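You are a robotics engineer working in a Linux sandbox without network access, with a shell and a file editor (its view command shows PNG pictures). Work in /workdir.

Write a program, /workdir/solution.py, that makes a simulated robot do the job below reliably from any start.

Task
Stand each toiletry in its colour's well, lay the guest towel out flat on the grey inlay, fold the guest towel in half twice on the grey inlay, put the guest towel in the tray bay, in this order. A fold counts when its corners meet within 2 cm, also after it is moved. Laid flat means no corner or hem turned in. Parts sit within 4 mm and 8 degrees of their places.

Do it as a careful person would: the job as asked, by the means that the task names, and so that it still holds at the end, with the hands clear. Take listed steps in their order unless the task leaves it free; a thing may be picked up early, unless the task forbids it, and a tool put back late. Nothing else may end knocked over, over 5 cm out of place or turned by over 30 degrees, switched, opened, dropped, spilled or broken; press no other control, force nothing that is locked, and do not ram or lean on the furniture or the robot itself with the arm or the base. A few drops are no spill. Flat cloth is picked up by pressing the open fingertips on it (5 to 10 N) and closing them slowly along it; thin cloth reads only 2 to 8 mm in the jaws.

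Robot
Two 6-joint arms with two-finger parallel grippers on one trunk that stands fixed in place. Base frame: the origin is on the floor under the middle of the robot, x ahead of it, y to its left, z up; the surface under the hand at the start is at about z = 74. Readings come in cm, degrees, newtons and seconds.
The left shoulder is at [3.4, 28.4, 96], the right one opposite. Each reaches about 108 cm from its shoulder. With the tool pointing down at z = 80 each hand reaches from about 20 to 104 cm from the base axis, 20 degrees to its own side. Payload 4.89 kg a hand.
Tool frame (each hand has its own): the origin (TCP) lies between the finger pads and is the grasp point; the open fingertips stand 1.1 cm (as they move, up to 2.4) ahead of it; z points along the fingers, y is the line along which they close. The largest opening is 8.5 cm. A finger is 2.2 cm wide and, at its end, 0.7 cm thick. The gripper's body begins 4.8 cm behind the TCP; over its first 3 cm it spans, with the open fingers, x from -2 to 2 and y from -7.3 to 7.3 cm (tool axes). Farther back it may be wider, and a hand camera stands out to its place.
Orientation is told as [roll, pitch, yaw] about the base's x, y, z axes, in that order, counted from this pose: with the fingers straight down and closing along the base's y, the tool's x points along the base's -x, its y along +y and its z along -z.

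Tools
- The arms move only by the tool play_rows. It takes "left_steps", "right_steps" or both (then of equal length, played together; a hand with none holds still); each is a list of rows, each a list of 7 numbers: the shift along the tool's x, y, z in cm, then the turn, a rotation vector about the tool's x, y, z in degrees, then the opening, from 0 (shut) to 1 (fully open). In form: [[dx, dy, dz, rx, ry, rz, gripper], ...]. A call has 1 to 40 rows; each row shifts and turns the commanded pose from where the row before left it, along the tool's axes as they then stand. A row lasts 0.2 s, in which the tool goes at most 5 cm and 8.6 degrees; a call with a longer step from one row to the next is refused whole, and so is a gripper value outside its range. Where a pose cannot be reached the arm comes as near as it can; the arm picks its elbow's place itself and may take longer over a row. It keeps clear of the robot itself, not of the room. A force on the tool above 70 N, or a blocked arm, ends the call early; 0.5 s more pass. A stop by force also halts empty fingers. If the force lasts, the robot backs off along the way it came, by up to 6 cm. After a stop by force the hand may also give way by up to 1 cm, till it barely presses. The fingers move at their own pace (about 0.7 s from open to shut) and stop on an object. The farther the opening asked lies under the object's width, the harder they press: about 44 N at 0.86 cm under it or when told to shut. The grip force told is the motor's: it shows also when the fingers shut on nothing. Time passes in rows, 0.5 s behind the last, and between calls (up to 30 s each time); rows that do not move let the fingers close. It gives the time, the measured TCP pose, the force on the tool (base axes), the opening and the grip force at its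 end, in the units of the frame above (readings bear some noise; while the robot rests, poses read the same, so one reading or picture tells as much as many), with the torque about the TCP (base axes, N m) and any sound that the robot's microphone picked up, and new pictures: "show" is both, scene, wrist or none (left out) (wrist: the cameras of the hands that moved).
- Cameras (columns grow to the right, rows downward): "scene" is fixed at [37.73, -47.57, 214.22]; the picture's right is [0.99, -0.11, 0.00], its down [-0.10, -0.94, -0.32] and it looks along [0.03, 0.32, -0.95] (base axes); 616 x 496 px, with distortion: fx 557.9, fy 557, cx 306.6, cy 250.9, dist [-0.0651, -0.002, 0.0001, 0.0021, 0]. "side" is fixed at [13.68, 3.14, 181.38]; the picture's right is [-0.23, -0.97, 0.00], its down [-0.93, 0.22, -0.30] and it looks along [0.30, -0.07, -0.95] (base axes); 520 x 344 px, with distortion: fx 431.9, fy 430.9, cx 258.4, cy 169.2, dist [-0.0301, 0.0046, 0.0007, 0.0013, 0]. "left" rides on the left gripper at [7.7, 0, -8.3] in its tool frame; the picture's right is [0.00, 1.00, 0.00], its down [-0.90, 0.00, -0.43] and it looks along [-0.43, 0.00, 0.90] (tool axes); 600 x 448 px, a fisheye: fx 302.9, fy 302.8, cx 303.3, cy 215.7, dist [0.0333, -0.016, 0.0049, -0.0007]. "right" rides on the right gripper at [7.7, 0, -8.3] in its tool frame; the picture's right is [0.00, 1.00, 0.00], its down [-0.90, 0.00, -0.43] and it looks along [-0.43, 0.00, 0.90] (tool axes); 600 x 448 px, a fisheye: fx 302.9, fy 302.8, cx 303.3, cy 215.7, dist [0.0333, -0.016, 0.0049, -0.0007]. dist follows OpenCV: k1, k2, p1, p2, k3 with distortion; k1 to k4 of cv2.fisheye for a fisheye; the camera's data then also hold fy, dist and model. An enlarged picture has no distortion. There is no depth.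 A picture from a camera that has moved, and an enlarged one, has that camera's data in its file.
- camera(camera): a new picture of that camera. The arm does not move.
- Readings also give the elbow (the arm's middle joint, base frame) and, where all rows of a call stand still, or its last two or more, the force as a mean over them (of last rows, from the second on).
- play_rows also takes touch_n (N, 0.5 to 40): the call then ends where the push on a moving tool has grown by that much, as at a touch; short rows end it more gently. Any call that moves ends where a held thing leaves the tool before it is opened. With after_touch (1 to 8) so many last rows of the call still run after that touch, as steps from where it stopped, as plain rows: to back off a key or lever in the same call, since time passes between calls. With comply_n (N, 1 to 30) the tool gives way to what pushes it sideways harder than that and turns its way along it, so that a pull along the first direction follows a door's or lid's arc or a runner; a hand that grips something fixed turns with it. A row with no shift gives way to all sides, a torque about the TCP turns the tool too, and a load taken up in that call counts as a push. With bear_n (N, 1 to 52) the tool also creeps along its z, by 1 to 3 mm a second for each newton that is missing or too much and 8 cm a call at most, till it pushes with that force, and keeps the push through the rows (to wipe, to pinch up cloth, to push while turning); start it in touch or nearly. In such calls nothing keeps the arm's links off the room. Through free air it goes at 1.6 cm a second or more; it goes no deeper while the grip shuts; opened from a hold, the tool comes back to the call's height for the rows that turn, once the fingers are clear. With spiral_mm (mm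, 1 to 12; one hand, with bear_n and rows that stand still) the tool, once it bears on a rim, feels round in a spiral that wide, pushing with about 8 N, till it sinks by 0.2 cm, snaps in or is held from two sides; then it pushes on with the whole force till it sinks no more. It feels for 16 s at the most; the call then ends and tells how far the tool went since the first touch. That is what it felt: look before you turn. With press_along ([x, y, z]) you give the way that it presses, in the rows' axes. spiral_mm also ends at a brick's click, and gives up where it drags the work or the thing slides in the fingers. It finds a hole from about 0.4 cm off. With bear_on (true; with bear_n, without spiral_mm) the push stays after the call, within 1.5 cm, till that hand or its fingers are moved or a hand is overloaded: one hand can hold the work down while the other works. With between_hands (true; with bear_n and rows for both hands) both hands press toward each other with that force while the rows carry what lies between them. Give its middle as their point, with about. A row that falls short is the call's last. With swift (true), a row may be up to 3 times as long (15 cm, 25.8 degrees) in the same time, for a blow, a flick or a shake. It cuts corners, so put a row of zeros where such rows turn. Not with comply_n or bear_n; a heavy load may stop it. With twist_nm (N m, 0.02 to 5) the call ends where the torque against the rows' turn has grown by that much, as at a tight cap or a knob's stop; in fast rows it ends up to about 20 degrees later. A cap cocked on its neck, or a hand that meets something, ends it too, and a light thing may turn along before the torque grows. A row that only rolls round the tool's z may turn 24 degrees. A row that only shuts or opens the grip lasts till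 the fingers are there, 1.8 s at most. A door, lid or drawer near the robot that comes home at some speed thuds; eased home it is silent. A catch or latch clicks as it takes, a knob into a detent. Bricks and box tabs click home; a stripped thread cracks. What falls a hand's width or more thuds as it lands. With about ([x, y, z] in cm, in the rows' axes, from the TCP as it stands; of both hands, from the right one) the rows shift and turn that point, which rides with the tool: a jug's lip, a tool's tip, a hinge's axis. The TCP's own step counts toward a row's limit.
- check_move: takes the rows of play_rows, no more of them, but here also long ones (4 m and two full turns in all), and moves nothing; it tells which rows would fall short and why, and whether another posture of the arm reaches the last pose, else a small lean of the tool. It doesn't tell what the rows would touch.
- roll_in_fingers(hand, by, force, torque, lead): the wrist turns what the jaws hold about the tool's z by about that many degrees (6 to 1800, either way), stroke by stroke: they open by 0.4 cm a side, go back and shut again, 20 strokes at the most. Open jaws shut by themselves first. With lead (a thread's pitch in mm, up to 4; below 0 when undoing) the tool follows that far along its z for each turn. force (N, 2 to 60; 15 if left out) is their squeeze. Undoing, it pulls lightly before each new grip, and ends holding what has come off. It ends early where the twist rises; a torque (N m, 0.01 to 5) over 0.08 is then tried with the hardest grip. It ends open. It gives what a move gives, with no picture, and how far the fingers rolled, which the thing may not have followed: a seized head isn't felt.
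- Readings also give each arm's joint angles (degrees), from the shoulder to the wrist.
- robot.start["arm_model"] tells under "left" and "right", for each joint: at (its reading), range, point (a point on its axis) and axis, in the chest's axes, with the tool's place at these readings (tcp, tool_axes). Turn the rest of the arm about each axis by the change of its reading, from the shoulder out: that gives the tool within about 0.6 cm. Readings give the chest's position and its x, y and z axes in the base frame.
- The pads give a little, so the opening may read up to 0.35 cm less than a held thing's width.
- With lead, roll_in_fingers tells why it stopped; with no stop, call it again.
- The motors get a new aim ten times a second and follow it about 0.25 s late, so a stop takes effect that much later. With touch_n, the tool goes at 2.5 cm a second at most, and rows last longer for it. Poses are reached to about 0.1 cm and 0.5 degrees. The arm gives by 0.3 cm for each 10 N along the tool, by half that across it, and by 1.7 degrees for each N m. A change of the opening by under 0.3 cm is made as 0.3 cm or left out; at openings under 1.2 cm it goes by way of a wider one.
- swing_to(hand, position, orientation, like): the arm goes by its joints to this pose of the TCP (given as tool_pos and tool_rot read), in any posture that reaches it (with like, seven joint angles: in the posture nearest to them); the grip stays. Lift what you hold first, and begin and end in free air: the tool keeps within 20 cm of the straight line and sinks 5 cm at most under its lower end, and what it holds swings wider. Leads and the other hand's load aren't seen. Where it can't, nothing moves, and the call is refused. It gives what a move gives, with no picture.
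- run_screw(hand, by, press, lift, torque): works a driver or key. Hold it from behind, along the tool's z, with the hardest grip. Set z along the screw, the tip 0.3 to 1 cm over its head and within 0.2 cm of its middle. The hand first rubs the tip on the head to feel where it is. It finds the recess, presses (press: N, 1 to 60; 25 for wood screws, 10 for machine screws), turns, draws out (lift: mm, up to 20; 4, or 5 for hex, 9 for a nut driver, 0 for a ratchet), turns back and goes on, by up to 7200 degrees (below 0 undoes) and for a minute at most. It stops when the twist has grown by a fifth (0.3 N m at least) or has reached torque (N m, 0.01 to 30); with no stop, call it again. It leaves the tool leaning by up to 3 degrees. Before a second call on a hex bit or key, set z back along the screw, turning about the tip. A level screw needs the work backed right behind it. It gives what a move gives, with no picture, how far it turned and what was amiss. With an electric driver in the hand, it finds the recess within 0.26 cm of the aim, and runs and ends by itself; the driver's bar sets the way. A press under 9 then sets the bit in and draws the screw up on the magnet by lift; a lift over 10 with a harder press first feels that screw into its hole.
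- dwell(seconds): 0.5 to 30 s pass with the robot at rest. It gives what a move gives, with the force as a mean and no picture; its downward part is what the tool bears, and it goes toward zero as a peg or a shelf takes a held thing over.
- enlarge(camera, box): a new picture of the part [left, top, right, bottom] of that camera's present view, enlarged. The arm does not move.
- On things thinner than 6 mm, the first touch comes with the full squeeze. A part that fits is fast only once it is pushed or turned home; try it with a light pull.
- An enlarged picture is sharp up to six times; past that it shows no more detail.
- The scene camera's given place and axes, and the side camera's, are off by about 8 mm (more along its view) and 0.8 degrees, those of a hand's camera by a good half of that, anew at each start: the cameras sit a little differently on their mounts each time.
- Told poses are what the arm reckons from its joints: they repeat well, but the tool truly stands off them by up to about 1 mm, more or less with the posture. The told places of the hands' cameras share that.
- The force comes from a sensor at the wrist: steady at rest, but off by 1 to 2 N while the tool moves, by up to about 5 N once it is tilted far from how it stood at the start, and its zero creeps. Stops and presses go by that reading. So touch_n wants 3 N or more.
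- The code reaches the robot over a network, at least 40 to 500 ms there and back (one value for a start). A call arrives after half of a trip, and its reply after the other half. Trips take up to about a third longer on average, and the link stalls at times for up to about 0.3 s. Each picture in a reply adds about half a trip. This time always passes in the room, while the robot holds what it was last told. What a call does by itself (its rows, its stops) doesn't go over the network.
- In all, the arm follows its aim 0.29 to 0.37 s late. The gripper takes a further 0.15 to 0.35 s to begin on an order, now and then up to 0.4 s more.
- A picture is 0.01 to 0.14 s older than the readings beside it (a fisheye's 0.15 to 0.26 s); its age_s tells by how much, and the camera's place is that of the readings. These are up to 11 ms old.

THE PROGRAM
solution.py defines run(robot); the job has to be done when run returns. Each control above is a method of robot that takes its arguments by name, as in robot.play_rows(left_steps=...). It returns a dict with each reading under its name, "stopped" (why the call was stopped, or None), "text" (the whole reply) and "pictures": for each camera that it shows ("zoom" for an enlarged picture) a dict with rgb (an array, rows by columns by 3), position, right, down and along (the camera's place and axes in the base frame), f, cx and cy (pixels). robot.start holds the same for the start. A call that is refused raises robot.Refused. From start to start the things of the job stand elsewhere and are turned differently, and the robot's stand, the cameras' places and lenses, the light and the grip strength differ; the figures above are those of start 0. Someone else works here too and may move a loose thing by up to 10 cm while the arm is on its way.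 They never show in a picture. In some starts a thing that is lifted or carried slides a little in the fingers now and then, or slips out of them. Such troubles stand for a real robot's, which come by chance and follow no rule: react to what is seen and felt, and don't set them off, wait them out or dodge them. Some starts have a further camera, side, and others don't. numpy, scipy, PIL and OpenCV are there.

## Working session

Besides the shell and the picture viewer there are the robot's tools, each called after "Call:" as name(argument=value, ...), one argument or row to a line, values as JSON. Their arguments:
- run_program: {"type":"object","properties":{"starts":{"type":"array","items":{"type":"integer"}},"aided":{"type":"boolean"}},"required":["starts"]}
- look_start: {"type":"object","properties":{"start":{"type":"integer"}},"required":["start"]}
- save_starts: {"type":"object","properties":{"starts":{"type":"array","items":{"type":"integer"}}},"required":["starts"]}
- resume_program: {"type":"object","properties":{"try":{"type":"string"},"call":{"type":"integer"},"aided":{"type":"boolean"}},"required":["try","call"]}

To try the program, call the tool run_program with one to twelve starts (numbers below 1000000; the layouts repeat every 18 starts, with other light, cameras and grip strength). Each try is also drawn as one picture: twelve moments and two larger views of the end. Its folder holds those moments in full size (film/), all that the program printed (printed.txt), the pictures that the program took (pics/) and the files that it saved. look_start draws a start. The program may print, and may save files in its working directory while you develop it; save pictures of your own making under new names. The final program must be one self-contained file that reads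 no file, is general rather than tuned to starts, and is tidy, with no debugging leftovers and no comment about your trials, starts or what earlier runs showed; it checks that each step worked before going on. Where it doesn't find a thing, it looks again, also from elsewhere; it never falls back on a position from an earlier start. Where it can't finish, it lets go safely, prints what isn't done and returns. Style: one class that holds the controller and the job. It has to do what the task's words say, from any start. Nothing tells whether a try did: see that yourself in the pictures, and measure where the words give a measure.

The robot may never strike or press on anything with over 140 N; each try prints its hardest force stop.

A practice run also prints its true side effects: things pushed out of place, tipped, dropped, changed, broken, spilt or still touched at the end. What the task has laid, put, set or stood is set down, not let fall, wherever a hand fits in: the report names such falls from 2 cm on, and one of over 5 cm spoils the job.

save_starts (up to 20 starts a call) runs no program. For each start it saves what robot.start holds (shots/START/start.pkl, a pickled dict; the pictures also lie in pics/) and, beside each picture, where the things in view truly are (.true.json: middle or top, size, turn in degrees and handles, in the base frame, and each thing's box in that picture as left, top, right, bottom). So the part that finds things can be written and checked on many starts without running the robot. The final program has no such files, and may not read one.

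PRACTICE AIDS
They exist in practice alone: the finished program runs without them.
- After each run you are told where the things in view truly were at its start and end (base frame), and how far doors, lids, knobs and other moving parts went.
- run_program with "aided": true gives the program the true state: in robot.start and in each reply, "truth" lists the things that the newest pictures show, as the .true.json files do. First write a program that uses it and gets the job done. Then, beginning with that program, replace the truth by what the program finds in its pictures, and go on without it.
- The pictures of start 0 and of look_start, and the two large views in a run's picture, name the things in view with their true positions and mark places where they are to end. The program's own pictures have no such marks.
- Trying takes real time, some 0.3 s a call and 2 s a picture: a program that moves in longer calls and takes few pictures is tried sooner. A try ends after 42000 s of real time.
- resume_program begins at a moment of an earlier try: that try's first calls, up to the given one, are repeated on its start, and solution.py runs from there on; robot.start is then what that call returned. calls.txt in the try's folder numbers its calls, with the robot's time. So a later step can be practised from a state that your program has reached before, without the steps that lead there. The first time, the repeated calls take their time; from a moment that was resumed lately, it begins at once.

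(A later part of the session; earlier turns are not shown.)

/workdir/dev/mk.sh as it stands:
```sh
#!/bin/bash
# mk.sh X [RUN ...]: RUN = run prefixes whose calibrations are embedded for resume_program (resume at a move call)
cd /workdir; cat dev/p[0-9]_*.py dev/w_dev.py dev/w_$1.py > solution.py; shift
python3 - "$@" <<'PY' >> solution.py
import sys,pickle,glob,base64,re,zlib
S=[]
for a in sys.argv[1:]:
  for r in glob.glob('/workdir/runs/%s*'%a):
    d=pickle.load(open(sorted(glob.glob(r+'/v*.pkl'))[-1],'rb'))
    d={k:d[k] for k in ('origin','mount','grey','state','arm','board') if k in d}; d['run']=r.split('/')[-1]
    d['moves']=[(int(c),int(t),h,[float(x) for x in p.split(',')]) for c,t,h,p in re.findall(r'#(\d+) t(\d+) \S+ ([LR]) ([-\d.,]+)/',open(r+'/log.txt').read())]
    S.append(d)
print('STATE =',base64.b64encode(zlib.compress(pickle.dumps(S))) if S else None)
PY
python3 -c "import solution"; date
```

```bash
cd /workdir/dev; python3 sm.py 041 | cut -c1-300; grep DATA ../runs/041*/log.txt | tr -d ' "' | grep -oE "(two0|two|bay|peeled):[^a-z]*|peel[^:]*:[^a-z]*|(r1|r2|lean|high|misses):[^a-z]*" | grep -v "^[a-z0]*:[0-9]*,$"; grep -E "reach|short" ../runs/041*/log.txt | cut -c1-330
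```

```text
041_start15 
  #93 V5 T 29.3,44.3,29.4,44.6 out 0.6 in 0.4 open 1.0 z1.3 mid -2.1,0.5 | tak:L.52R.44 
  #111 V15 T 29.9,20.5,29.9,20.1 out 0.8 in 0.4 top: -0.3,0.6 -1.2,0.4 | tak:L.80R.88 
  #130 V23 T 14.7,22.2,15.5,21.8 out 0.6 in 0.2 c2,3,4: -0.4,0.7 -0.6,1.0 0.9,0.1 max 1.7 z2.2 | tak:R1.60 
  #144 V28 END c2,3,4: 0.4,-0.2 0.4,0.1 0.3,-1.5 max 1.6 z2.7 | [peel: stopped in row 16 (right hand): held thing left tool; commanded pose is now me]
r1:[3,0],
r2:[3,0],
lean:-12,
misses:[0.41,0.12],
two0:[[-15.27,22.63,2.2],[-16.77,23.53,1.8],[-16.57,23.23,1.1],[-16.17,22.53,0.4]],
two:[[-15.27,22.63,2.2],[-16.77,23.53,1.8],[-16.57,23.23,1.1],[-16.17,22.53,0.4]],
bay:[[9.23,-30.17,2.7],[9.33,-28.57,2.3],[9.33,-28.87,1.7],[8.93,-28.67,1.1]],
peel:[5.5,2.8,0],
peel_w:0.32}
```

```bash
cd /workdir/dev; sed -i 's/^CYCLES, LIMIT, BOTTLES = .*/CYCLES, LIMIT, BOTTLES = 6, 9500, True/' w_e.py; ./mk.sh e
```

```text
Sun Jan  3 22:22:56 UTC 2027
```

Call:
run_program(
  starts=[28,29,30,31,32,33,34,35,36,37,38,39],
  aided=true,
)

```text
start 28: the program ran to its end; ended at 2826 s after 1256 calls; force stops 0; side effects: none; picture: runs/042_start28/film.png
truly, at the start (base frame, cm): bath oil flask middle [39.2, 23.8, 77.8], turned 52.0 degrees; mouthwash flask middle [69.6, 28.4, 78.4], turned -93.0 degrees; hand cream flask middle [60.9, 40.9, 75.3], turned -4.0 degrees; bath salts jar middle [68.9, 34.5, 77.7], turned -36.0 degrees; sun lotion flask middle [62.3, 33.4, 78.5], turned 111.0 degrees; lip balm pot middle [46.6, 24.8, 76.4], turned 54.0 degrees; guest towel middle [50.7, -1.1, 76.4], its own corners [[46.6, -1.6, 74.3], [60.2, -7.7, 74.3], [58.3, 5.3, 74.3], [34.9, -1.5, 74.3]], 25% lying open; grey inlay top [56.0, -1.0, 74.0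], turned -90.0 degrees; tray bay top [55.0, -38.1, 74.6], turned -90.0 degrees; work board middle [57.3, 31.5, 74.4], turned -93.0 degrees; bath tray middle [55.0, -41.5, 75.1], turned -90.0 degrees; letter box door of flat 7 middle [66.2, -64.6, 100.7], turned to 0.0 degrees (shut 0.0, open 88.0); letter flap of flat 7 middle [66.2, -64.6, 104.0], turned to -0.0 degrees (shut 0.0, open 80.0); letter box door of flat 5 middle [66.2, -64.6, 113.2], turned to 0.0 degrees (shut 0.0, open 88.0); letter flap of flat 5 middle [66.2, -64.6, 116.5], turned to -0.0 degrees (shut 0.0, open 80.0); letter box lock of flat 5 middle [56.2, -66.0, 111.5], turned to 0.0 degrees (shut 0.0, open 90.0)
truly, at the end (base frame, cm): bath oil flask middle [67.3, -50.1, 78.4], turned -53.0 degrees; mouthwash flask middle [62.5, -50.1, 78.1], turned -147.0 degrees; hand cream flask middle [57.5, -50.1, 78.0], turned 139.0 degrees; bath salts jar middle [52.6, -50.1, 77.4], turned -155.0 degrees; sun lotion flask middle [47.7, -50.1, 78.2], turned 21.0 degrees; lip balm pot middle [42.9, -50.1, 77.0], turned -53.0 degrees; guest towel middle [45.1, 10.6, 75.2], its own corners [[38.8, 20.9, 76.3], [37.5, 21.6, 75.4], [38.0, 21.6, 74.9], [38.9, 20.8, 74.3]], 27% lying open; grey inlay top [56.0, -1.0, 74.0], turned -90.0 degrees; tray bay top [55.0, -38.1, 74.6], turned -90.0 degrees; work board middle [57.3, 31.5, 74.4], turned -93.0 degrees
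truly, parts that move: letter box door of flat 7 turns from 0 (shut) to 88 (open) degrees: 0 at the start, 0 to 0 on the way, 0 at the end; letter flap of flat 7 turns from 0 (shut) to 80 (open) degrees: -0 at the start, -0 to -0 on the way, -0 at the end; letter box door of flat 5 turns from 0 (shut) to 88 (open) degrees: 0 at the start, 0 to 0 on the way, 0 at the end; letter flap of flat 5 turns from 0 (shut) to 80 (open) degrees: -0 at the start, -0 to -0 on the way, -0 at the end; letter box lock of flat 5 turns from 0 (shut) to 90 (open) degrees: 0 at the start, 0 to 0 on the way, 0 at the end; letter box door of flat 8 turns from 0 (shut) to 88 (open) degrees: 0 at the start, 0 to 0 on the way, 0 at the end; letter flap of flat 8 turns from 0 (shut) to 80 (open) degrees: -0 at the start, -0 to -0 on the way, -0 at the end; letter box door of flat 6 turns from 0 (shut) to 88 (open) degrees: 0 at the start, 0 to 0 on the way, 0 at the end
None fails 7 real 10264

start 29: the program ran to its end; ended at 3154 s after 1346 calls; force stops 0; side effects: none; picture: runs/042_start29/film.png
truly, at the start (base frame, cm): bath oil flask middle [59.4, 16.1, 75.4], turned -5.0 degrees; mouthwash flask middle [55.5, 30.5, 78.4], turned 100.0 degrees; hand cream flask middle [50.8, 16.5, 75.3], turned 0.0 degrees; bath salts jar middle [66.3, 28.8, 77.7], turned -54.0 degrees; sun lotion flask middle [47.6, 27.6, 78.5], turned 155.0 degrees; lip balm pot middle [45.6, 15.9, 75.5], turned -179.0 degrees; guest towel middle [64.5, 0.3, 76.4], its own corners [[60.4, 0.3, 74.3], [72.1, -9.0, 74.3], [73.5, 3.2, 74.3], [48.8, 2.8, 74.3]], 27% lying open; grey inlay top [56.0, -6.0, 74.0], turned -90.0 degrees; tray bay top [55.0, -43.1, 74.6], turned -90.0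 degrees; work board middle [55.0, 25.5, 74.4], turned -90.0 degrees; bath tray middle [55.0, -46.5, 75.1], turned -90.0 degrees
truly, at the end (base frame, cm): bath oil flask middle [67.3, -55.0, 78.4], turned -100.0 degrees; mouthwash flask middle [62.4, -55.0, 78.1], turned 24.0 degrees; hand cream flask middle [57.5, -55.0, 78.0], turned 78.0 degrees; bath salts jar middle [52.7, -55.1, 77.4], turned 149.0 degrees; sun lotion flask middle [47.7, -55.0, 78.2], turned 65.0 degrees; lip balm pot middle [42.8, -55.0, 77.0], turned -169.0 degrees; guest towel middle [55.2, -43.1, 75.8], its own corners [[66.1, -35.8, 75.4], [65.5, -36.3, 74.9], [66.7, -38.4, 76.9], [66.4, -36.9, 76.1]], 26% lying open; grey inlay top [56.0, -6.0, 74.0], turned -90.0 degrees; tray bay top [55.0, -43.1, 74.6], turned -90.0 degrees; work board middle [55.0, 25.5, 74.4], turned -90.0 degrees; bath tray middle [55.0, -46.5, 75.1], turned -90.0 degrees; letter box door of flat 7 middle [66.2, -69.6, 100.7], turned to 0.0 degrees (shut 0.0, open 88.0); letter flap of flat 7 middle [66.2, -69.6, 104.0], turned to -0.0 degrees (shut 0.0, open 80.0); letter box lock of flat 7 middle [56.2, -71.0, 99.0], turned to 0.0 degrees (shut 0.0, open 90.0); letter box door of flat 5 middle [66.2, -69.6, 113.2], turned to 0.0 degrees (shut 0.0, open 88.0); letter box lock of flat 5 middle [56.2, -71.0, 111.5], turned to 0.0 degrees (shut 0.0, open 90.0)
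truly, parts that move: letter box lock of flat 7 turns from 0 (shut) to 90 (open) degrees: 0 at the start, 0 to 0 on the way, 0 at the end; letter box door of flat 7 turns from 0 (shut) to 88 (open) degrees: 0 at the start, 0 to 0 on the way, 0 at the end; letter flap of flat 7 turns from 0 (shut) to 80 (open) degrees: -0 at the start, -0 to -0 on the way, -0 at the end; letter box door of flat 8 turns from 0 (shut) to 88 (open) degrees: 0 at the start, 0 to 0 on the way, 0 at the end; letter flap of flat 8 turns from 0 (shut) to 80 (open) degrees: -0 at the start, -0 to -0 on the way, -0 at the end; letter box lock of flat 5 turns from 0 (shut) to 90 (open) degrees: 0 at the start, 0 to 0 on the way, 0 at the end; letter box door of flat 5 turns from 0 (shut) to 88 (open) degrees: 0 at the start, 0 to 0 on the way, 0 at the end; letter box lock of flat 8 turns from 0 (shut) to 90 (open) degrees: 0 at the start, 0 to 0 on the way, 0 at the end
None fails 12 real 10943

start 30: the program ran to its end; ended at 3008 s after 1219 calls; force stops 0; side effects: none; picture: runs/042_start30/film.png
truly, at the start (base frame, cm): bath oil flask middle [66.5, 25.1, 78.7], turned -90.0 degrees; mouthwash flask middle [51.7, 21.4, 78.4], turned -152.0 degrees; hand cream flask middle [59.8, 16.6, 75.3], turned -180.0 degrees; bath salts jar middle [63.5, 30.2, 77.7], turned -176.0 degrees; sun lotion flask middle [79.5, 31.4, 75.2], turned -93.0 degrees; lip balm pot middle [48.6, 30.3, 77.3], turned -82.0 degrees; guest towel middle [57.5, -6.3, 76.4], its own corners [[53.6, -6.6, 74.3], [66.1, -13.9, 74.3], [69.0, -1.7, 74.3], [41.6, -5.1, 74.3]], 26% lying open; grey inlay top [61.0, -6.0, 74.0], turned -90.0 degrees; tray bay top [60.0, -43.1, 74.6], turned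 -90.0 degrees; work board middle [60.0, 25.5, 74.4], turned -90.0 degrees; bath tray middle [60.0, -46.5, 75.1], turned -90.0 degrees; letter box door of flat 7 middle [71.2, -69.6, 100.7], turned to 0.0 degrees (shut 0.0, open 88.0); letter flap of flat 7 middle [71.2, -69.6, 104.0], turned to -0.0 degrees (shut 0.0, open 80.0); letter box door of flat 5 middle [71.2, -69.6, 113.2], turned to 0.0 degrees (shut 0.0, open 88.0); letter box lock of flat 5 middle [61.2, -71.0, 111.5], turned to 0.0 degrees (shut 0.0, open 90.0); letter flap of flat 5 middle [71.2, -69.6, 116.5], turned to -0.0 degrees (shut 0.0, open 80.0)
truly, at the end (base frame, cm): bath oil flask middle [72.6, -55.5, 78.4], turned 166.0 degrees; mouthwash flask middle [67.8, -55.6, 78.1], turned 149.0 degrees; hand cream flask middle [62.9, -55.6, 78.0], turned 162.0 degrees; bath salts jar middle [57.9, -55.7, 77.4], turned 64.0 degrees; sun lotion flask middle [53.0, -55.8, 78.2], turned -107.0 degrees; lip balm pot middle [48.0, -55.9, 77.0], turned 160.0 degrees; guest towel middle [56.1, 11.3, 75.4], its own corners [[68.8, 12.3, 75.9], [52.3, 8.0, 74.3], [59.9, -11.9, 75.2], [56.6, 28.4, 75.2]], 50% lying open; grey inlay top [61.0, -6.0, 74.0], turned -90.0 degrees; tray bay top [60.2, -43.7, 74.6], turned -89.0 degrees; work board middle [60.0, 25.5, 74.4], turned -90.0 degrees; bath tray middle [60.2, -47.2, 75.1], turned -89.0 degrees; letter box door of flat 8 middle [44.2, -69.6, 100.7], turned to 0.0 degrees (shut 0.0, open 88.0); letter flap of flat 8 middle [44.2, -69.6, 104.0], turned to -0.0 degrees (shut 0.0, open 80.0); letter box door of flat 6 middle [44.2, -69.6, 113.2], turned to 0.0 degrees (shut 0.0, open 88.0); letter box lock of flat 8 middle [34.2, -71.0, 99.0], turned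 to 0.0 degrees (shut 0.0, open 90.0); letter box lock of flat 7 middle [61.2, -71.0, 99.0], turned to 0.0 degrees (shut 0.0, open 90.0)
truly, parts that move: letter box door of flat 7 turns from 0 (shut) to 88 (open) degrees: 0 at the start, 0 to 0 on the way, 0 at the end; letter flap of flat 7 turns from 0 (shut) to 80 (open) degrees: -0 at the start, -0 to -0 on the way, -0 at the end; letter box door of flat 5 turns from 0 (shut) to 88 (open) degrees: 0 at the start, 0 to 0 on the way, 0 at the end; letter box lock of flat 5 turns from 0 (shut) to 90 (open) degrees: 0 at the start, 0 to 0 on the way, 0 at the end; letter flap of flat 5 turns from 0 (shut) to 80 (open) degrees: -0 at the start, -0 to -0 on the way, -0 at the end; letter flap of flat 8 turns from 0 (shut) to 80 (open) degrees: -0 at the start, -0 to -0 on the way, -0 at the end; letter box door of flat 8 turns from 0 (shut) to 88 (open) degrees: 0 at the start, 0 to 0 on the way, 0 at the end; letter box door of flat 6 turns from 0 (shut) to 88 (open) degrees: 0 at the start, 0 to 0 on the way, 0 at the end
  File "solution.py", line 1573, in lay_out
    h.lays += 1; assert time.time() - h.t0 < LIMIT + 600; Housekeeper.lay_out(h, c)
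                        ^^^^^^^^^^^^^^^^^^^^^^^^^^^^^^^^
AssertionError

None fails 7 real 10443

start 31: the program ran to its end; ended at 3117 s after 1514 calls; force stops 0; side effects: none; picture: runs/042_start31/film.png
truly, at the start (base frame, cm): bath oil flask middle [44.8, 36.2, 75.4], turned -175.0 degrees; mouthwash flask middle [51.9, 22.7, 78.4], turned -85.0 degrees; hand cream flask middle [51.2, 32.5, 77.4], turned 152.0 degrees; bath salts jar middle [67.0, 30.7, 77.7], turned -124.0 degrees; sun lotion flask middle [43.4, 22.7, 78.5], turned -84.0 degrees; lip balm pot middle [47.1, 15.4, 75.5], turned 1.0 degrees; guest towel middle [53.7, 1.0, 76.3], its own corners [[49.7, 0.7, 74.3], [62.3, -6.8, 74.3], [65.1, 6.3, 74.3], [38.0, 1.9, 74.3]], 26% lying open; grey inlay top [56.0, -6.0, 74.0], turned -90.0 degrees; tray bay top [55.0, -43.1, 74.6], turned -90.0 degrees; work board middle [53.7, 25.7, 74.4], turned -86.0 degrees; bath tray middle [55.0, -46.5, 75.1], turned -90.0 degrees; letter box door of flat 7 middle [66.2, -69.6, 100.7], turned to 0.0 degrees (shut 0.0, open 88.0); letter flap of flat 7 middle [66.2, -69.6, 104.0], turned to -0.0 degrees (shut 0.0, open 80.0); letter box lock of flat 7 middle [56.2, -71.0, 99.0], turned to 0.0 degrees (shut 0.0, open 90.0); letter box door of flat 5 middle [66.2, -69.6, 113.2], turned to 0.0 degrees (shut 0.0, open 88.0); letter box lock of flat 5 middle [56.2, -71.0, 111.5], turned to 0.0 degrees (shut 0.0, open 90.0)
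truly, at the end (base frame, cm): bath oil flask middle [67.7, -54.9, 78.4], turned 150.0 degrees; mouthwash flask middle [62.8, -54.9, 78.1], turned -176.0 degrees; hand cream flask middle [57.8, -54.9, 78.0], turned 139.0 degrees; bath salts jar middle [53.0, -54.9, 77.4], turned -153.0 degrees; sun lotion flask middle [48.1, -55.0, 78.2], turned -144.0 degrees; lip balm pot middle [43.2, -55.0, 77.0], turned -23.0 degrees; guest towel middle [61.5, -3.9, 74.6], its own corners [[55.0, 11.7, 74.7], [68.3, -29.8, 76.1], [43.5, -19.3, 74.3], [61.3, 20.5, 74.3]], 65% lying open; grey inlay top [56.0, -6.0, 74.0], turned -90.0 degrees; tray bay top [55.4, -43.0, 74.6], turned -90.0 degrees; work board middle [53.8, 25.7, 74.4], turned -86.0 degrees; bath tray middle [55.4, -46.5, 75.1], turned -90.0 degrees; letter box door of flat 8 middle [39.2, -69.6, 100.7], turned to 0.0 degrees (shut 0.0, open 88.0); letter flap of flat 8 middle [39.2, -69.6, 104.0], turned to -0.0 degrees (shut 0.0, open 80.0); letter box door of flat 6 middle [39.2, -69.6, 113.2], turned to 0.0 degrees (shut 0.0, open 88.0); letter box lock of flat 7 middle [56.2, -71.0, 99.0], turned to 0.0 degrees (shut 0.0, open 90.0); letter flap of flat 6 middle [39.2, -69.6, 116.5], turned to -0.0 degrees (shut 0.0, open 80.0)
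truly, parts that move: letter box door of flat 7 turns from 0 (shut) to 88 (open) degrees: 0 at the start, 0 to 0 on the way, 0 at the end; letter flap of flat 7 turns from 0 (shut) to 80 (open) degrees: -0 at the start, -0 to -0 on the way, -0 at the end; letter box lock of flat 7 turns from 0 (shut) to 90 (open) degrees: 0 at the start, 0 to 0 on the way, 0 at the end; letter box door of flat 5 turns from 0 (shut) to 88 (open) degrees: 0 at the start, 0 to 0 on the way, 0 at the end; letter box lock of flat 5 turns from 0 (shut) to 90 (open) degrees: 0 at the start, 0 to 0 on the way, 0 at the end; letter box door of flat 8 turns from 0 (shut) to 88 (open) degrees: 0 at the start, 0 to 0 on the way, 0 at the end; letter flap of flat 8 turns from 0 (shut) to 80 (open) degrees: -0 at the start, -0 to -0 on the way, -0 at the end; letter box door of flat 6 turns from 0 (shut) to 88 (open) degrees: 0 at the start, 0 to 0 on the way, 0 at the end
  File "solution.py", line 1573, in lay_out
    h.lays += 1; assert time.time() - h.t0 < LIMIT + 600; Housekeeper.lay_out(h, c)
                        ^^^^^^^^^^^^^^^^^^^^^^^^^^^^^^^^
AssertionError

None fails 5 real 10170

start 32: the program ran to its end; ended at 3118 s after 1349 calls; force stops 0; side effects: none; picture: runs/042_start32/film.png
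truly, at the start (base frame, cm): bath oil flask middle [41.2, 34.3, 78.7], turned 163.0 degrees; mouthwash flask middle [70.8, 19.2, 75.6], turned 7.0 degrees; hand cream flask middle [47.6, 34.4, 78.3], turned -76.0 degrees; bath salts jar middle [58.1, 34.9, 77.7], turned 0.0 degrees; sun lotion flask middle [54.1, 27.2, 78.5], turned -11.0 degrees; lip balm pot middle [43.2, 27.1, 77.3], turned 103.0 degrees; guest towel middle [57.4, 9.4, 76.3], its own corners [[53.4, 8.6, 74.3], [66.7, 2.4, 74.3], [66.3, 13.2, 74.3], [41.6, 8.6, 74.3]], 27% lying open; grey inlay top [56.0, -1.0, 74.0], turned -90.0 degrees; tray bay top [55.0, -38.1, 74.6], turned -90.0 degrees; work board middle [55.3, 31.8, 74.4], turned -92.0 degrees; bath tray middle [55.0, -41.5, 75.1], turned -90.0 degrees; letter flap of flat 7 middle [66.2, -64.6, 104.0], turned to -0.0 degrees (shut 0.0, open 80.0); letter box door of flat 7 middle [66.2, -64.6, 100.7], turned to 0.0 degrees (shut 0.0, open 88.0)
truly, at the end (base frame, cm): bath oil flask middle [67.3, -50.1, 78.4], turned 28.0 degrees; mouthwash flask middle [62.4, -50.0, 78.1], turned -79.0 degrees; hand cream flask middle [57.4, -50.0, 78.0], turned 164.0 degrees; bath salts jar middle [52.5, -50.1, 77.4], turned -120.0 degrees; sun lotion flask middle [47.6, -50.0, 78.2], turned -86.0 degrees; lip balm pot middle [42.7, -50.1, 77.0], turned -108.0 degrees; guest towel middle [54.3, -0.9, 74.3], its own corners [[69.3, 21.1, 74.7], [68.6, -23.3, 75.3], [39.5, -23.1, 74.3], [39.7, 21.3, 74.8]], 100% lying open; grey inlay top [56.0, -1.0, 74.0], turned -90.0 degrees; tray bay top [55.0, -38.1, 74.6], turned -90.0 degrees; work board middle [55.3, 31.8, 74.4], turned -92.0 degrees; bath tray middle [55.0, -41.5, 75.1], turned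 -90.0 degrees; letter box door of flat 8 middle [39.2, -64.6, 100.7], turned to 0.0 degrees (shut 0.0, open 88.0); letter box door of flat 6 middle [39.2, -64.6, 113.2], turned to 0.0 degrees (shut 0.0, open 88.0)
truly, parts that move: letter flap of flat 7 turns from 0 (shut) to 80 (open) degrees: -0 at the start, -0 to -0 on the way, -0 at the end; letter box door of flat 7 turns from 0 (shut) to 88 (open) degrees: 0 at the start, 0 to 0 on the way, 0 at the end; letter box door of flat 8 turns from 0 (shut) to 88 (open) degrees: 0 at the start, 0 to 0 on the way, 0 at the end; letter box door of flat 6 turns from 0 (shut) to 88 (open) degrees: 0 at the start, 0 to 0 on the way, 0 at the end; letter box lock of flat 7 turns from 0 (shut) to 90 (open) degrees: 0 at the start, 0 to 0 on the way, 0 at the end
  File "solution.py", line 1573, in lay_out
    h.lays += 1; assert time.time() - h.t0 < LIMIT + 600; Housekeeper.lay_out(h, c)
                        ^^^^^^^^^^^^^^^^^^^^^^^^^^^^^^^^
AssertionError

None fails 4 real 10223

start 33: the program ran to its end; ended at 2923 s after 1199 calls; force stops 0; side effects: none; picture: runs/042_start33/film.png
truly, at the start (base frame, cm): bath oil flask middle [51.4, 32.5, 78.7], turned 138.0 degrees; mouthwash flask middle [80.4, 21.9, 75.6], turned 80.0 degrees; hand cream flask middle [58.1, 23.4, 78.3], turned 123.0 degrees; bath salts jar middle [68.0, 36.0, 75.8], turned 166.0 degrees; sun lotion flask middle [59.3, 32.5, 78.5], turned -13.0 degrees; lip balm pot middle [47.4, 27.6, 77.3], turned -84.0 degrees; guest towel middle [58.0, 0.7, 76.3], its own corners [[53.9, 0.1, 74.3], [67.1, -6.5, 74.3], [66.8, 4.1, 74.3], [42.0, 0.6, 74.3]], 27% lying open; grey inlay top [61.0, -6.0, 74.0], turned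 -90.0 degrees; tray bay top [60.0, -43.1, 74.6], turned -90.0 degrees; work board middle [61.4, 27.1, 74.4], turned -101.0 degrees; bath tray middle [60.0, -46.5, 75.1], turned -90.0 degrees; letter flap of flat 7 middle [71.2, -69.6, 104.0], turned to -0.0 degrees (shut 0.0, open 80.0); letter box door of flat 7 middle [71.2, -69.6, 100.7], turned to 0.0 degrees (shut 0.0, open 88.0); letter flap of flat 8 middle [44.2, -69.6, 104.0], turned to -0.0 degrees (shut 0.0, open 80.0); letter box door of flat 8 middle [44.2, -69.6, 100.7], turned to 0.0 degrees (shut 0.0, open 88.0); letter box door of flat 6 middle [44.2, -69.6, 113.2], turned to 0.0 degrees (shut 0.0, open 88.0)
truly, at the end (base frame, cm): bath oil flask middle [72.4, -55.1, 78.4], turned -42.0 degrees; mouthwash flask middle [67.4, -55.0, 78.1], turned -131.0 degrees; hand cream flask middle [62.5, -55.0, 78.0], turned 34.0 degrees; bath salts jar middle [57.7, -55.0, 77.4], turned -108.0 degrees; sun lotion flask middle [52.7, -55.0, 78.2], turned -149.0 degrees; lip balm pot middle [47.8, -55.0, 77.0], turned 161.0 degrees; guest towel middle [58.2, -7.4, 74.3], its own corners [[44.8, -30.4, 74.3], [42.3, 14.0, 74.3], [71.4, 16.1, 74.3], [73.6, -28.4, 75.9]], 100% lying open; grey inlay top [61.0, -6.0, 74.0], turned -90.0 degrees; tray bay top [60.1, -43.1, 74.6], turned -90.0 degrees; work board middle [61.4, 27.1, 74.4], turned -101.0 degrees; bath tray middle [60.1, -46.5, 75.1], turned -90.0 degrees; letter box door of flat 8 middle [44.2, -69.6, 100.7], turned to 0.0 degrees (shut 0.0, open 88.0); letter flap of flat 8 middle [44.2, -69.6, 104.0], turned to -0.0 degrees (shut 0.0, open 80.0); letter box door of flat 6 middle [44.2, -69.6, 113.2], turned to 0.0 degrees (shut 0.0, open 88.0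); letter box lock of flat 8 middle [34.2, -71.0, 99.0], turned to 0.0 degrees (shut 0.0, open 90.0); letter box lock of flat 6 middle [34.2, -71.0, 111.5], turned to 0.0 degrees (shut 0.0, open 90.0)
truly, parts that move: letter flap of flat 7 turns from 0 (shut) to 80 (open) degrees: -0 at the start, -0 to -0 on the way, -0 at the end; letter box door of flat 7 turns from 0 (shut) to 88 (open) degrees: 0 at the start, 0 to 0 on the way, 0 at the end; letter flap of flat 8 turns from 0 (shut) to 80 (open) degrees: -0 at the start, -0 to -0 on the way, -0 at the end; letter box door of flat 8 turns from 0 (shut) to 88 (open) degrees: 0 at the start, 0 to 0 on the way, 0 at the end; letter box door of flat 6 turns from 0 (shut) to 88 (open) degrees: 0 at the start, 0 to 0 on the way, 0 at the end; letter box lock of flat 8 turns from 0 (shut) to 90 (open) degrees: 0 at the start, 0 to 0 on the way, 0 at the end; letter box lock of flat 6 turns from 0 (shut) to 90 (open) degrees: 0 at the start, 0 to 0 on the way, 0 at the end; letter box lock of flat 7 turns from 0 (shut) to 90 (open) degrees: 0 at the start, 0 to 0 on the way, 0 at the end
  File "solution.py", line 1573, in lay_out
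    h.lays += 1; assert time.time() - h.t0 < LIMIT + 600; Housekeeper.lay_out(h, c)
                        ^^^^^^^^^^^^^^^^^^^^^^^^^^^^^^^^
AssertionError

None fails 2 real 10274

start 34: the program ran to its end; ended at 2852 s after 1271 calls; force stops 0; side effects: none; picture: runs/042_start34/film.png
truly, at the start (base frame, cm): bath oil flask middle [57.5, 35.6, 78.7], turned -165.0 degrees; mouthwash flask middle [52.6, 28.6, 78.4], turned 116.0 degrees; hand cream flask middle [41.0, 26.2, 78.3], turned 13.0 degrees; bath salts jar middle [66.3, 36.1, 77.7], turned -14.0 degrees; sun lotion flask middle [50.6, 34.5, 78.5], turned -21.0 degrees; lip balm pot middle [42.7, 40.2, 75.5], turned 3.0 degrees; guest towel middle [62.9, 2.2, 76.4], its own corners [[58.9, 2.3, 74.3], [71.0, -5.9, 74.3], [74.4, 7.1, 74.3], [47.3, 3.6, 74.3]], 26% lying open; grey inlay top [56.0, -1.0, 74.0], turned -90.0 degrees; tray bay top [55.0, -38.1, 74.6], turned -90.0 degrees; bath tray middle [55.0, -41.5, 75.1], turned -90.0 degrees; work board middle [55.1, 30.5, 74.4], turned -89.0 degrees; letter box door of flat 7 middle [66.2, -64.6, 100.7], turned to 0.0 degrees (shut 0.0, open 88.0); letter flap of flat 7 middle [66.2, -64.6, 104.0], turned to -0.0 degrees (shut 0.0, open 80.0); letter box door of flat 5 middle [66.2, -64.6, 113.2], turned to 0.0 degrees (shut 0.0, open 88.0); letter box door of flat 8 middle [39.2, -64.6, 100.7], turned to 0.0 degrees (shut 0.0, open 88.0); letter flap of flat 8 middle [39.2, -64.6, 104.0], turned to -0.0 degrees (shut 0.0, open 80.0)
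truly, at the end (base frame, cm): bath oil flask middle [67.3, -50.2, 78.4], turned 44.0 degrees; mouthwash flask middle [62.3, -50.2, 78.1], turned 10.0 degrees; hand cream flask middle [57.3, -50.1, 78.0], turned -85.0 degrees; bath salts jar middle [52.5, -50.0, 77.4], turned -150.0 degrees; sun lotion flask middle [47.6, -49.8, 78.2], turned -127.0 degrees; lip balm pot middle [42.6, -49.8, 77.0], turned -49.0 degrees; guest towel middle [55.1, -38.3, 75.8], its own corners [[65.9, -32.5, 76.6], [65.9, -30.9, 75.9], [65.8, -30.9, 75.3], [65.0, -30.9, 74.9]], 25% lying open; grey inlay top [56.0, -1.0, 74.0], turned -90.0 degrees; tray bay top [55.1, -38.1, 74.6], turned -91.0 degrees; work board middle [55.1, 30.5, 74.4], turned -89.0 degrees; bath tray middle [55.1, -41.5, 75.1], turned -91.0 degrees; letter box door of flat 7 middle [66.2, -64.6, 100.7], turned to 0.0 degrees (shut 0.0, open 88.0); letter flap of flat 7 middle [66.2, -64.6, 104.0], turned to -0.0 degrees (shut 0.0, open 80.0); letter box door of flat 5 middle [66.2, -64.6, 113.2], turned to 0.0 degrees (shut 0.0, open 88.0); letter box door of flat 8 middle [39.2, -64.6, 100.7], turned to 0.0 degrees (shut 0.0, open 88.0); letter flap of flat 8 middle [39.2, -64.6, 104.0], turned to -0.0 degrees (shut 0.0, open 80.0)
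truly, parts that move: letter box door of flat 7 turns from 0 (shut) to 88 (open) degrees: 0 at the start, 0 to 0 on the way, 0 at the end; letter flap of flat 7 turns from 0 (shut) to 80 (open) degrees: -0 at the start, -0 to -0 on the way, -0 at the end; letter box door of flat 5 turns from 0 (shut) to 88 (open) degrees: 0 at the start, 0 to 0 on the way, 0 at the end; letter box door of flat 8 turns from 0 (shut) to 88 (open) degrees: 0 at the start, 0 to 0 on the way, 0 at the end; letter flap of flat 8 turns from 0 (shut) to 80 (open) degrees: -0 at the start, -0 to -0 on the way, -0 at the end; letter box door of flat 6 turns from 0 (shut) to 88 (open) degrees: 0 at the start, 0 to 0 on the way, 0 at the end; letter box lock of flat 7 turns from 0 (shut) to 90 (open) degrees: 0 at the start, 0 to 0 on the way, 0 at the end; letter box lock of flat 8 turns from 0 (shut) to 90 (open) degrees: 0 at the start, 0 to 0 on the way, 0 at the end
None fails 5 real 10761

start 35: the program ran to its end; ended at 2478 s after 1137 calls; force stops 0; side effects: none; picture: runs/042_start35/film.png
truly, at the start (base frame, cm): bath oil flask middle [40.8, 29.7, 78.7], turned 164.0 degrees; mouthwash flask middle [58.1, 20.9, 75.6], turned 3.0 degrees; hand cream flask middle [68.7, 24.2, 77.4], turned -141.0 degrees; bath salts jar middle [58.3, 41.3, 75.8], turned -177.0 degrees; sun lotion flask middle [52.1, 27.4, 78.5], turned 25.0 degrees; lip balm pot middle [46.1, 20.9, 75.5], turned 0.0 degrees; guest towel middle [56.3, -2.6, 76.2], its own corners [[52.2, -1.5, 74.3], [62.2, -12.7, 74.3], [69.2, -0.1, 74.3], [41.4, 2.0, 74.3]], 27% lying open; grey inlay top [56.0, -1.0, 74.0], turned -90.0 degrees; tray bay top [55.0, -38.1, 74.6], turned -90.0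 degrees; work board middle [54.2, 30.7, 74.4], turned -87.0 degrees; bath tray middle [55.0, -41.5, 75.1], turned -90.0 degrees
truly, at the end (base frame, cm): bath oil flask middle [67.2, -50.0, 78.4], turned 43.0 degrees; mouthwash flask middle [62.3, -49.9, 78.1], turned 54.0 degrees; hand cream flask middle [57.4, -50.0, 78.0], turned 129.0 degrees; bath salts jar middle [52.4, -49.9, 77.4], turned -131.0 degrees; sun lotion flask middle [47.5, -50.0, 78.2], turned -50.0 degrees; lip balm pot middle [42.8, -49.8, 77.0], turned -132.0 degrees; guest towel middle [55.9, -13.4, 75.5], its own corners [[66.3, -25.3, 75.0], [63.1, -26.0, 74.5], [63.0, 2.2, 76.4], [61.0, 3.3, 74.3]], 36% lying open; grey inlay top [56.0, -1.0, 74.0], turned -90.0 degrees; tray bay top [55.0, -38.0, 74.6], turned -90.0 degrees; work board middle [54.2, 30.7, 74.4], turned -87.0 degrees
truly, parts that move: letter box door of flat 8 turns from 0 (shut) to 88 (open) degrees: 0 at the start, 0 to 0 on the way, 0 at the end; letter flap of flat 8 turns from 0 (shut) to 80 (open) degrees: -0 at the start, -0 to -0 on the way, -0 at the end; letter box door of flat 6 turns from 0 (shut) to 88 (open) degrees: 0 at the start, 0 to 0 on the way, 0 at the end; letter flap of flat 6 turns from 0 (shut) to 80 (open) degrees: -0 at the start, -0 to -0 on the way, -0 at the end; letter box door of flat 7 turns from 0 (shut) to 88 (open) degrees: 0 at the start, 0 to 0 on the way, 0 at the end; letter box lock of flat 8 turns from 0 (shut) to 90 (open) degrees: 0 at the start, 0 to 0 on the way, 0 at the end; letter box lock of flat 7 turns from 0 (shut) to 90 (open) degrees: 0 at the start, 0 to 0 on the way, 0 at the end; letter box lock of flat 6 turns from 0 (shut) to 90 (open) degrees: 0 at the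 start, 0 to 0 on the way, 0 at the end
None fails 1 real 8079

start 36: the program ran to its end; ended at 2956 s after 1295 calls; force stops 0; side effects: none; picture: runs/042_start36/film.png
truly, at the start (base frame, cm): bath oil flask middle [52.5, 32.1, 78.7], turned 101.0 degrees; mouthwash flask middle [40.3, 25.9, 78.4], turned -7.0 degrees; hand cream flask middle [57.9, 37.6, 75.3], turned 169.0 degrees; bath salts jar middle [60.8, 25.8, 77.7], turned -121.0 degrees; sun lotion flask middle [71.9, 33.4, 75.2], turned -48.0 degrees; lip balm pot middle [47.9, 25.9, 77.3], turned -119.0 degrees; guest towel middle [65.1, -3.7, 76.3], its own corners [[61.4, -2.0, 74.3], [70.0, -14.5, 74.3], [75.3, -4.3, 74.3], [50.8, 3.0, 74.3]], 27% lying open; grey inlay top [56.0, -1.0, 74.0], turned -90.0 degrees; tray bay top [55.0, -38.1, 74.6], turned -90.0 degrees; work board middle [53.7, 27.9, 74.4], turned -100.0 degrees; bath tray middle [55.0, -41.5, 75.1], turned -90.0 degrees; letter box door of flat 7 middle [66.2, -64.6, 100.7], turned to 0.0 degrees (shut 0.0, open 88.0); letter flap of flat 7 middle [66.2, -64.6, 104.0], turned to -0.0 degrees (shut 0.0, open 80.0); letter box door of flat 8 middle [39.2, -64.6, 100.7], turned to 0.0 degrees (shut 0.0, open 88.0); letter flap of flat 8 middle [39.2, -64.6, 104.0], turned to -0.0 degrees (shut 0.0, open 80.0); letter box door of flat 6 middle [39.2, -64.6, 113.2], turned to 0.0 degrees (shut 0.0, open 88.0)
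truly, at the end (base frame, cm): bath oil flask middle [67.3, -50.3, 78.4], turned -20.0 degrees; mouthwash flask middle [62.4, -50.2, 78.1], turned -98.0 degrees; hand cream flask middle [57.4, -50.3, 78.0], turned -41.0 degrees; bath salts jar middle [52.5, -50.3, 77.4], turned 149.0 degrees; sun lotion flask middle [47.6, -50.3, 78.2], turned 132.0 degrees; lip balm pot middle [42.7, -50.2, 77.0], turned 46.0 degrees; guest towel middle [57.1, -0.8, 74.5], its own corners [[46.8, 23.2, 74.5], [40.5, -20.7, 74.3], [68.7, -25.5, 75.5], [60.0, 18.0, 74.8]], 84% lying open; grey inlay top [56.0, -1.0, 74.0], turned -90.0 degrees; tray bay top [55.0, -38.3, 74.6], turned -90.0 degrees; work board middle [54.3, 27.9, 74.4], turned -99.0 degrees; bath tray middle [55.0, -41.7, 75.1], turned -90.0 degrees; letter box door of flat 8 middle [39.2, -64.6, 100.7], turned to 0.0 degrees (shut 0.0, open 88.0); letter flap of flat 8 middle [39.2, -64.6, 104.0], turned to -0.0 degrees (shut 0.0, open 80.0); letter box door of flat 6 middle [39.2, -64.6, 113.2], turned to 0.0 degrees (shut 0.0, open 88.0); letter box lock of flat 8 middle [29.2, -66.0, 99.0], turned to 0.0 degrees (shut 0.0, open 90.0); letter flap of flat 6 middle [39.2, -64.6, 116.5], turned to -0.0 degrees (shut 0.0, open 80.0)
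truly, parts that move: letter box door of flat 7 turns from 0 (shut) to 88 (open) degrees: 0 at the start, 0 to 0 on the way, 0 at the end; letter flap of flat 7 turns from 0 (shut) to 80 (open) degrees: -0 at the start, -0 to -0 on the way, -0 at the end; letter box door of flat 8 turns from 0 (shut) to 88 (open) degrees: 0 at the start, 0 to 0 on the way, 0 at the end; letter flap of flat 8 turns from 0 (shut) to 80 (open) degrees: -0 at the start, -0 to -0 on the way, -0 at the end; letter box door of flat 6 turns from 0 (shut) to 88 (open) degrees: 0 at the start, 0 to 0 on the way, 0 at the end; letter flap of flat 6 turns from 0 (shut) to 80 (open) degrees: -0 at the start, -0 to -0 on the way, -0 at the end; letter box lock of flat 8 turns from 0 (shut) to 90 (open) degrees: 0 at the start, 0 to 0 on the way, 0 at the end; letter box lock of flat 7 turns from 0 (shut) to 90 (open) degrees: 0 at the start, 0 to 0 on the way, 0 at the end
  File "solution.py", line 1573, in lay_out
    h.lays += 1; assert time.time() - h.t0 < LIMIT + 600; Housekeeper.lay_out(h, c)
                        ^^^^^^^^^^^^^^^^^^^^^^^^^^^^^^^^
AssertionError

None fails 8 real 11036

start 37: the program ran to its end; ended at 2887 s after 1319 calls; force stops 0; side effects: none; picture: runs/042_start37/film.png
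truly, at the start (base frame, cm): bath oil flask middle [47.9, 33.9, 78.7], turned -41.0 degrees; mouthwash flask middle [67.3, 19.0, 75.6], turned 177.0 degrees; hand cream flask middle [52.9, 21.6, 75.3], turned 0.0 degrees; bath salts jar middle [59.6, 35.8, 77.7], turned 21.0 degrees; sun lotion flask middle [68.3, 34.6, 78.5], turned -67.0 degrees; lip balm pot middle [40.7, 21.4, 75.5], turned 175.0 degrees; guest towel middle [60.8, 4.8, 76.4], its own corners [[56.9, 4.8, 74.3], [69.0, -3.5, 74.3], [69.6, 9.5, 74.3], [45.2, 7.0, 74.3]], 26% lying open; grey inlay top [56.0, -1.0, 74.0], turned -90.0 degrees; tray bay top [55.0, -38.1, 74.6], turned -90.0 degrees; bath tray middle [55.0, -41.5, 75.1], turned -90.0 degrees; work board middle [54.2, 30.5, 74.4], turned -90.0 degrees; letter flap of flat 7 middle [66.2, -64.6, 104.0], turned to -0.0 degrees (shut 0.0, open 80.0); letter box door of flat 7 middle [66.2, -64.6, 100.7], turned to 0.0 degrees (shut 0.0, open 88.0); letter box door of flat 8 middle [39.2, -64.6, 100.7], turned to 0.0 degrees (shut 0.0, open 88.0); letter box door of flat 6 middle [39.2, -64.6, 113.2], turned to 0.0 degrees (shut 0.0, open 88.0)
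truly, at the end (base frame, cm): bath oil flask middle [67.5, -49.9, 78.4], turned -176.0 degrees; mouthwash flask middle [62.5, -49.8, 78.1], turned -101.0 degrees; hand cream flask middle [57.7, -49.8, 78.0], turned 76.0 degrees; bath salts jar middle [52.8, -49.9, 77.4], turned -119.0 degrees; sun lotion flask middle [47.9, -49.8, 78.2], turned -172.0 degrees; lip balm pot middle [42.9, -49.9, 77.0], turned 153.0 degrees; guest towel middle [55.4, -38.5, 75.9], its own corners [[65.8, -31.4, 75.1], [65.3, -30.8, 75.9], [66.6, -32.1, 76.3], [66.2, -32.4, 77.8]], 25% lying open; grey inlay top [56.0, -1.0, 74.0], turned -90.0 degrees; tray bay top [55.2, -37.9, 74.6], turned -90.0 degrees; work board middle [54.2, 30.5, 74.4], turned -90.0 degrees; bath tray middle [55.2, -41.3, 75.1], turned -90.0 degrees; letter box door of flat 8 middle [39.2, -64.6, 100.7], turned to 0.0 degrees (shut 0.0, open 88.0); letter box door of flat 6 middle [39.2, -64.6, 113.2], turned to 0.0 degrees (shut 0.0, open 88.0)
truly, parts that move: letter flap of flat 7 turns from 0 (shut) to 80 (open) degrees: -0 at the start, -0 to -0 on the way, -0 at the end; letter box door of flat 7 turns from 0 (shut) to 88 (open) degrees: 0 at the start, 0 to 0 on the way, 0 at the end; letter box door of flat 8 turns from 0 (shut) to 88 (open) degrees: 0 at the start, 0 to 0 on the way, 0 at the end; letter box door of flat 6 turns from 0 (shut) to 88 (open) degrees: 0 at the start, 0 to 0 on the way, 0 at the end; letter box lock of flat 7 turns from 0 (shut) to 90 (open) degrees: 0 at the start, 0 to 0 on the way, 0 at the end
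None fails 6 real 10768

start 38: the program ran to its end; ended at 2744 s after 1223 calls; force stops 0; side effects: none; picture: runs/042_start38/film.png
truly, at the start (base frame, cm): bath oil flask middle [56.0, 27.8, 78.7], turned -174.0 degrees; mouthwash flask middle [67.4, 32.8, 78.4], turned -118.0 degrees; hand cream flask middle [39.6, 27.2, 78.3], turned -12.0 degrees; bath salts jar middle [56.2, 39.4, 75.8], turned 8.0 degrees; sun lotion flask middle [50.9, 25.7, 78.5], turned 34.0 degrees; lip balm pot middle [51.3, 33.1, 77.3], turned 25.0 degrees; guest towel middle [54.6, 2.7, 76.2], its own corners [[50.7, 2.4, 74.3], [63.6, -4.8, 74.3], [65.9, 8.3, 74.3], [38.7, 3.6, 74.3]], 26% lying open; grey inlay top [56.0, -1.0, 74.0], turned -90.0 degrees; tray bay top [55.0, -38.1, 74.6], turned -90.0 degrees; work board middle [53.8, 28.8, 74.4], turned -86.0 degrees; bath tray middle [55.0, -41.5, 75.1], turned -90.0 degrees; letter flap of flat 7 middle [66.2, -64.6, 104.0], turned to -0.0 degrees (shut 0.0, open 80.0); letter box door of flat 7 middle [66.2, -64.6, 100.7], turned to 0.0 degrees (shut 0.0, open 88.0); letter box door of flat 5 middle [66.2, -64.6, 113.2], turned to 0.0 degrees (shut 0.0, open 88.0); letter box lock of flat 7 middle [56.2, -66.0, 99.0], turned to 0.0 degrees (shut 0.0, open 90.0); letter box door of flat 8 middle [39.2, -64.6, 100.7], turned to 0.0 degrees (shut 0.0, open 88.0)
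truly, at the end (base frame, cm): bath oil flask middle [67.3, -50.0, 78.4], turned 66.0 degrees; mouthwash flask middle [62.5, -50.0, 78.1], turned 153.0 degrees; hand cream flask middle [57.5, -49.9, 78.0], turned -103.0 degrees; bath salts jar middle [52.6, -49.9, 77.4], turned 26.0 degrees; sun lotion flask middle [47.7, -50.0, 78.2], turned -42.0 degrees; lip balm pot middle [42.9, -50.0, 77.0], turned -79.0 degrees; guest towel middle [54.2, -2.3, 74.3], its own corners [[69.3, -24.6, 75.1], [68.9, 19.7, 74.4], [39.2, 19.9, 74.5], [40.0, -24.8, 74.3]], 100% lying open; grey inlay top [56.0, -1.0, 74.0], turned -90.0 degrees; tray bay top [55.0, -38.1, 74.6], turned -90.0 degrees; work board middle [53.8, 28.8, 74.4], turned -86.0 degrees; bath tray middle [55.0, -41.5, 75.1], turned -90.0 degrees
truly, parts that move: letter flap of flat 7 turns from 0 (shut) to 80 (open) degrees: -0 at the start, -0 to -0 on the way, -0 at the end; letter box door of flat 7 turns from 0 (shut) to 88 (open) degrees: 0 at the start, 0 to 0 on the way, 0 at the end; letter box door of flat 5 turns from 0 (shut) to 88 (open) degrees: 0 at the start, 0 to 0 on the way, 0 at the end; letter box lock of flat 7 turns from 0 (shut) to 90 (open) degrees: 0 at the start, 0 to 0 on the way, 0 at the end; letter box door of flat 8 turns from 0 (shut) to 88 (open) degrees: 0 at the start, 0 to 0 on the way, 0 at the end
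  File "solution.py", line 1573, in lay_out
    h.lays += 1; assert time.time() - h.t0 < LIMIT + 600; Housekeeper.lay_out(h, c)
                        ^^^^^^^^^^^^^^^^^^^^^^^^^^^^^^^^
AssertionError

None fails 10 real 10301

start 39: the program ran to its end; ended at 2616 s after 1187 calls; force stops 0; side effects: none; picture: runs/042_start39/film.png
truly, at the start (base frame, cm): bath oil flask middle [58.7, 24.2, 75.4], turned -177.0 degrees; mouthwash flask middle [71.2, 24.3, 75.6], turned 0.0 degrees; hand cream flask middle [51.2, 34.6, 78.3], turned 51.0 degrees; bath salts jar middle [40.9, 39.1, 75.8], turned 90.0 degrees; sun lotion flask middle [50.0, 30.0, 78.5], turned -163.0 degrees; lip balm pot middle [59.4, 37.9, 77.3], turned -34.0 degrees; guest towel middle [63.6, 3.6, 76.4], its own corners [[59.4, 3.4, 74.3], [71.5, -4.9, 74.3], [73.5, 6.3, 74.3], [47.8, 4.5, 74.3]], 27% lying open; grey inlay top [61.0, 4.0, 74.0], turned -90.0 degrees; tray bay top [60.0, -33.1, 74.6], turned -90.0 degrees; work board middle [60.5, 34.8, 74.4], turned -90.0 degrees; bath tray middle [60.0, -36.5, 75.1], turned -90.0 degrees; letter flap of flat 7 middle [71.2, -59.6, 104.0], turned to -0.0 degrees (shut 0.0, open 80.0); letter box door of flat 7 middle [71.2, -59.6, 100.7], turned to 0.0 degrees (shut 0.0, open 88.0)
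truly, at the end (base frame, cm): bath oil flask middle [72.3, -45.1, 78.4], turned 86.0 degrees; mouthwash flask middle [67.4, -45.1, 78.1], turned -64.0 degrees; hand cream flask middle [62.5, -45.1, 78.0], turned -69.0 degrees; bath salts jar middle [43.6, 50.1, 75.8], turned 82.0 degrees; sun lotion flask middle [52.6, -45.2, 78.2], turned 89.0 degrees; lip balm pot middle [47.7, -45.1, 77.0], turned -140.0 degrees; guest towel middle [56.3, -7.5, 75.3], its own corners [[58.0, -13.3, 74.6], [51.2, 4.6, 74.3], [57.9, -7.6, 74.3], [67.2, 8.5, 74.6]], 41% lying open; grey inlay top [61.0, 4.0, 74.0], turned -90.0 degrees; tray bay top [60.0, -33.2, 74.6], turned -90.0 degrees; work board middle [60.5, 34.8, 74.4], turned -90.0 degrees
truly, parts that move: letter flap of flat 7 turns from 0 (shut) to 80 (open) degrees: -0 at the start, -0 to -0 on the way, -0 at the end; letter box door of flat 7 turns from 0 (shut) to 88 (open) degrees: 0 at the start, 0 to 0 on the way, 0 at the end; letter box door of flat 8 turns from 0 (shut) to 88 (open) degrees: 0 at the start, 0 to 0 on the way, 0 at the end; letter flap of flat 8 turns from 0 (shut) to 80 (open) degrees: -0 at the start, -0 to -0 on the way, -0 at the end; letter box door of flat 6 turns from 0 (shut) to 88 (open) degrees: 0 at the start, 0 to 0 on the way, 0 at the end; letter box lock of flat 7 turns from 0 (shut) to 90 (open) degrees: 0 at the start, 0 to 0 on the way, 0 at the end
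None fails 22 real 7954
```

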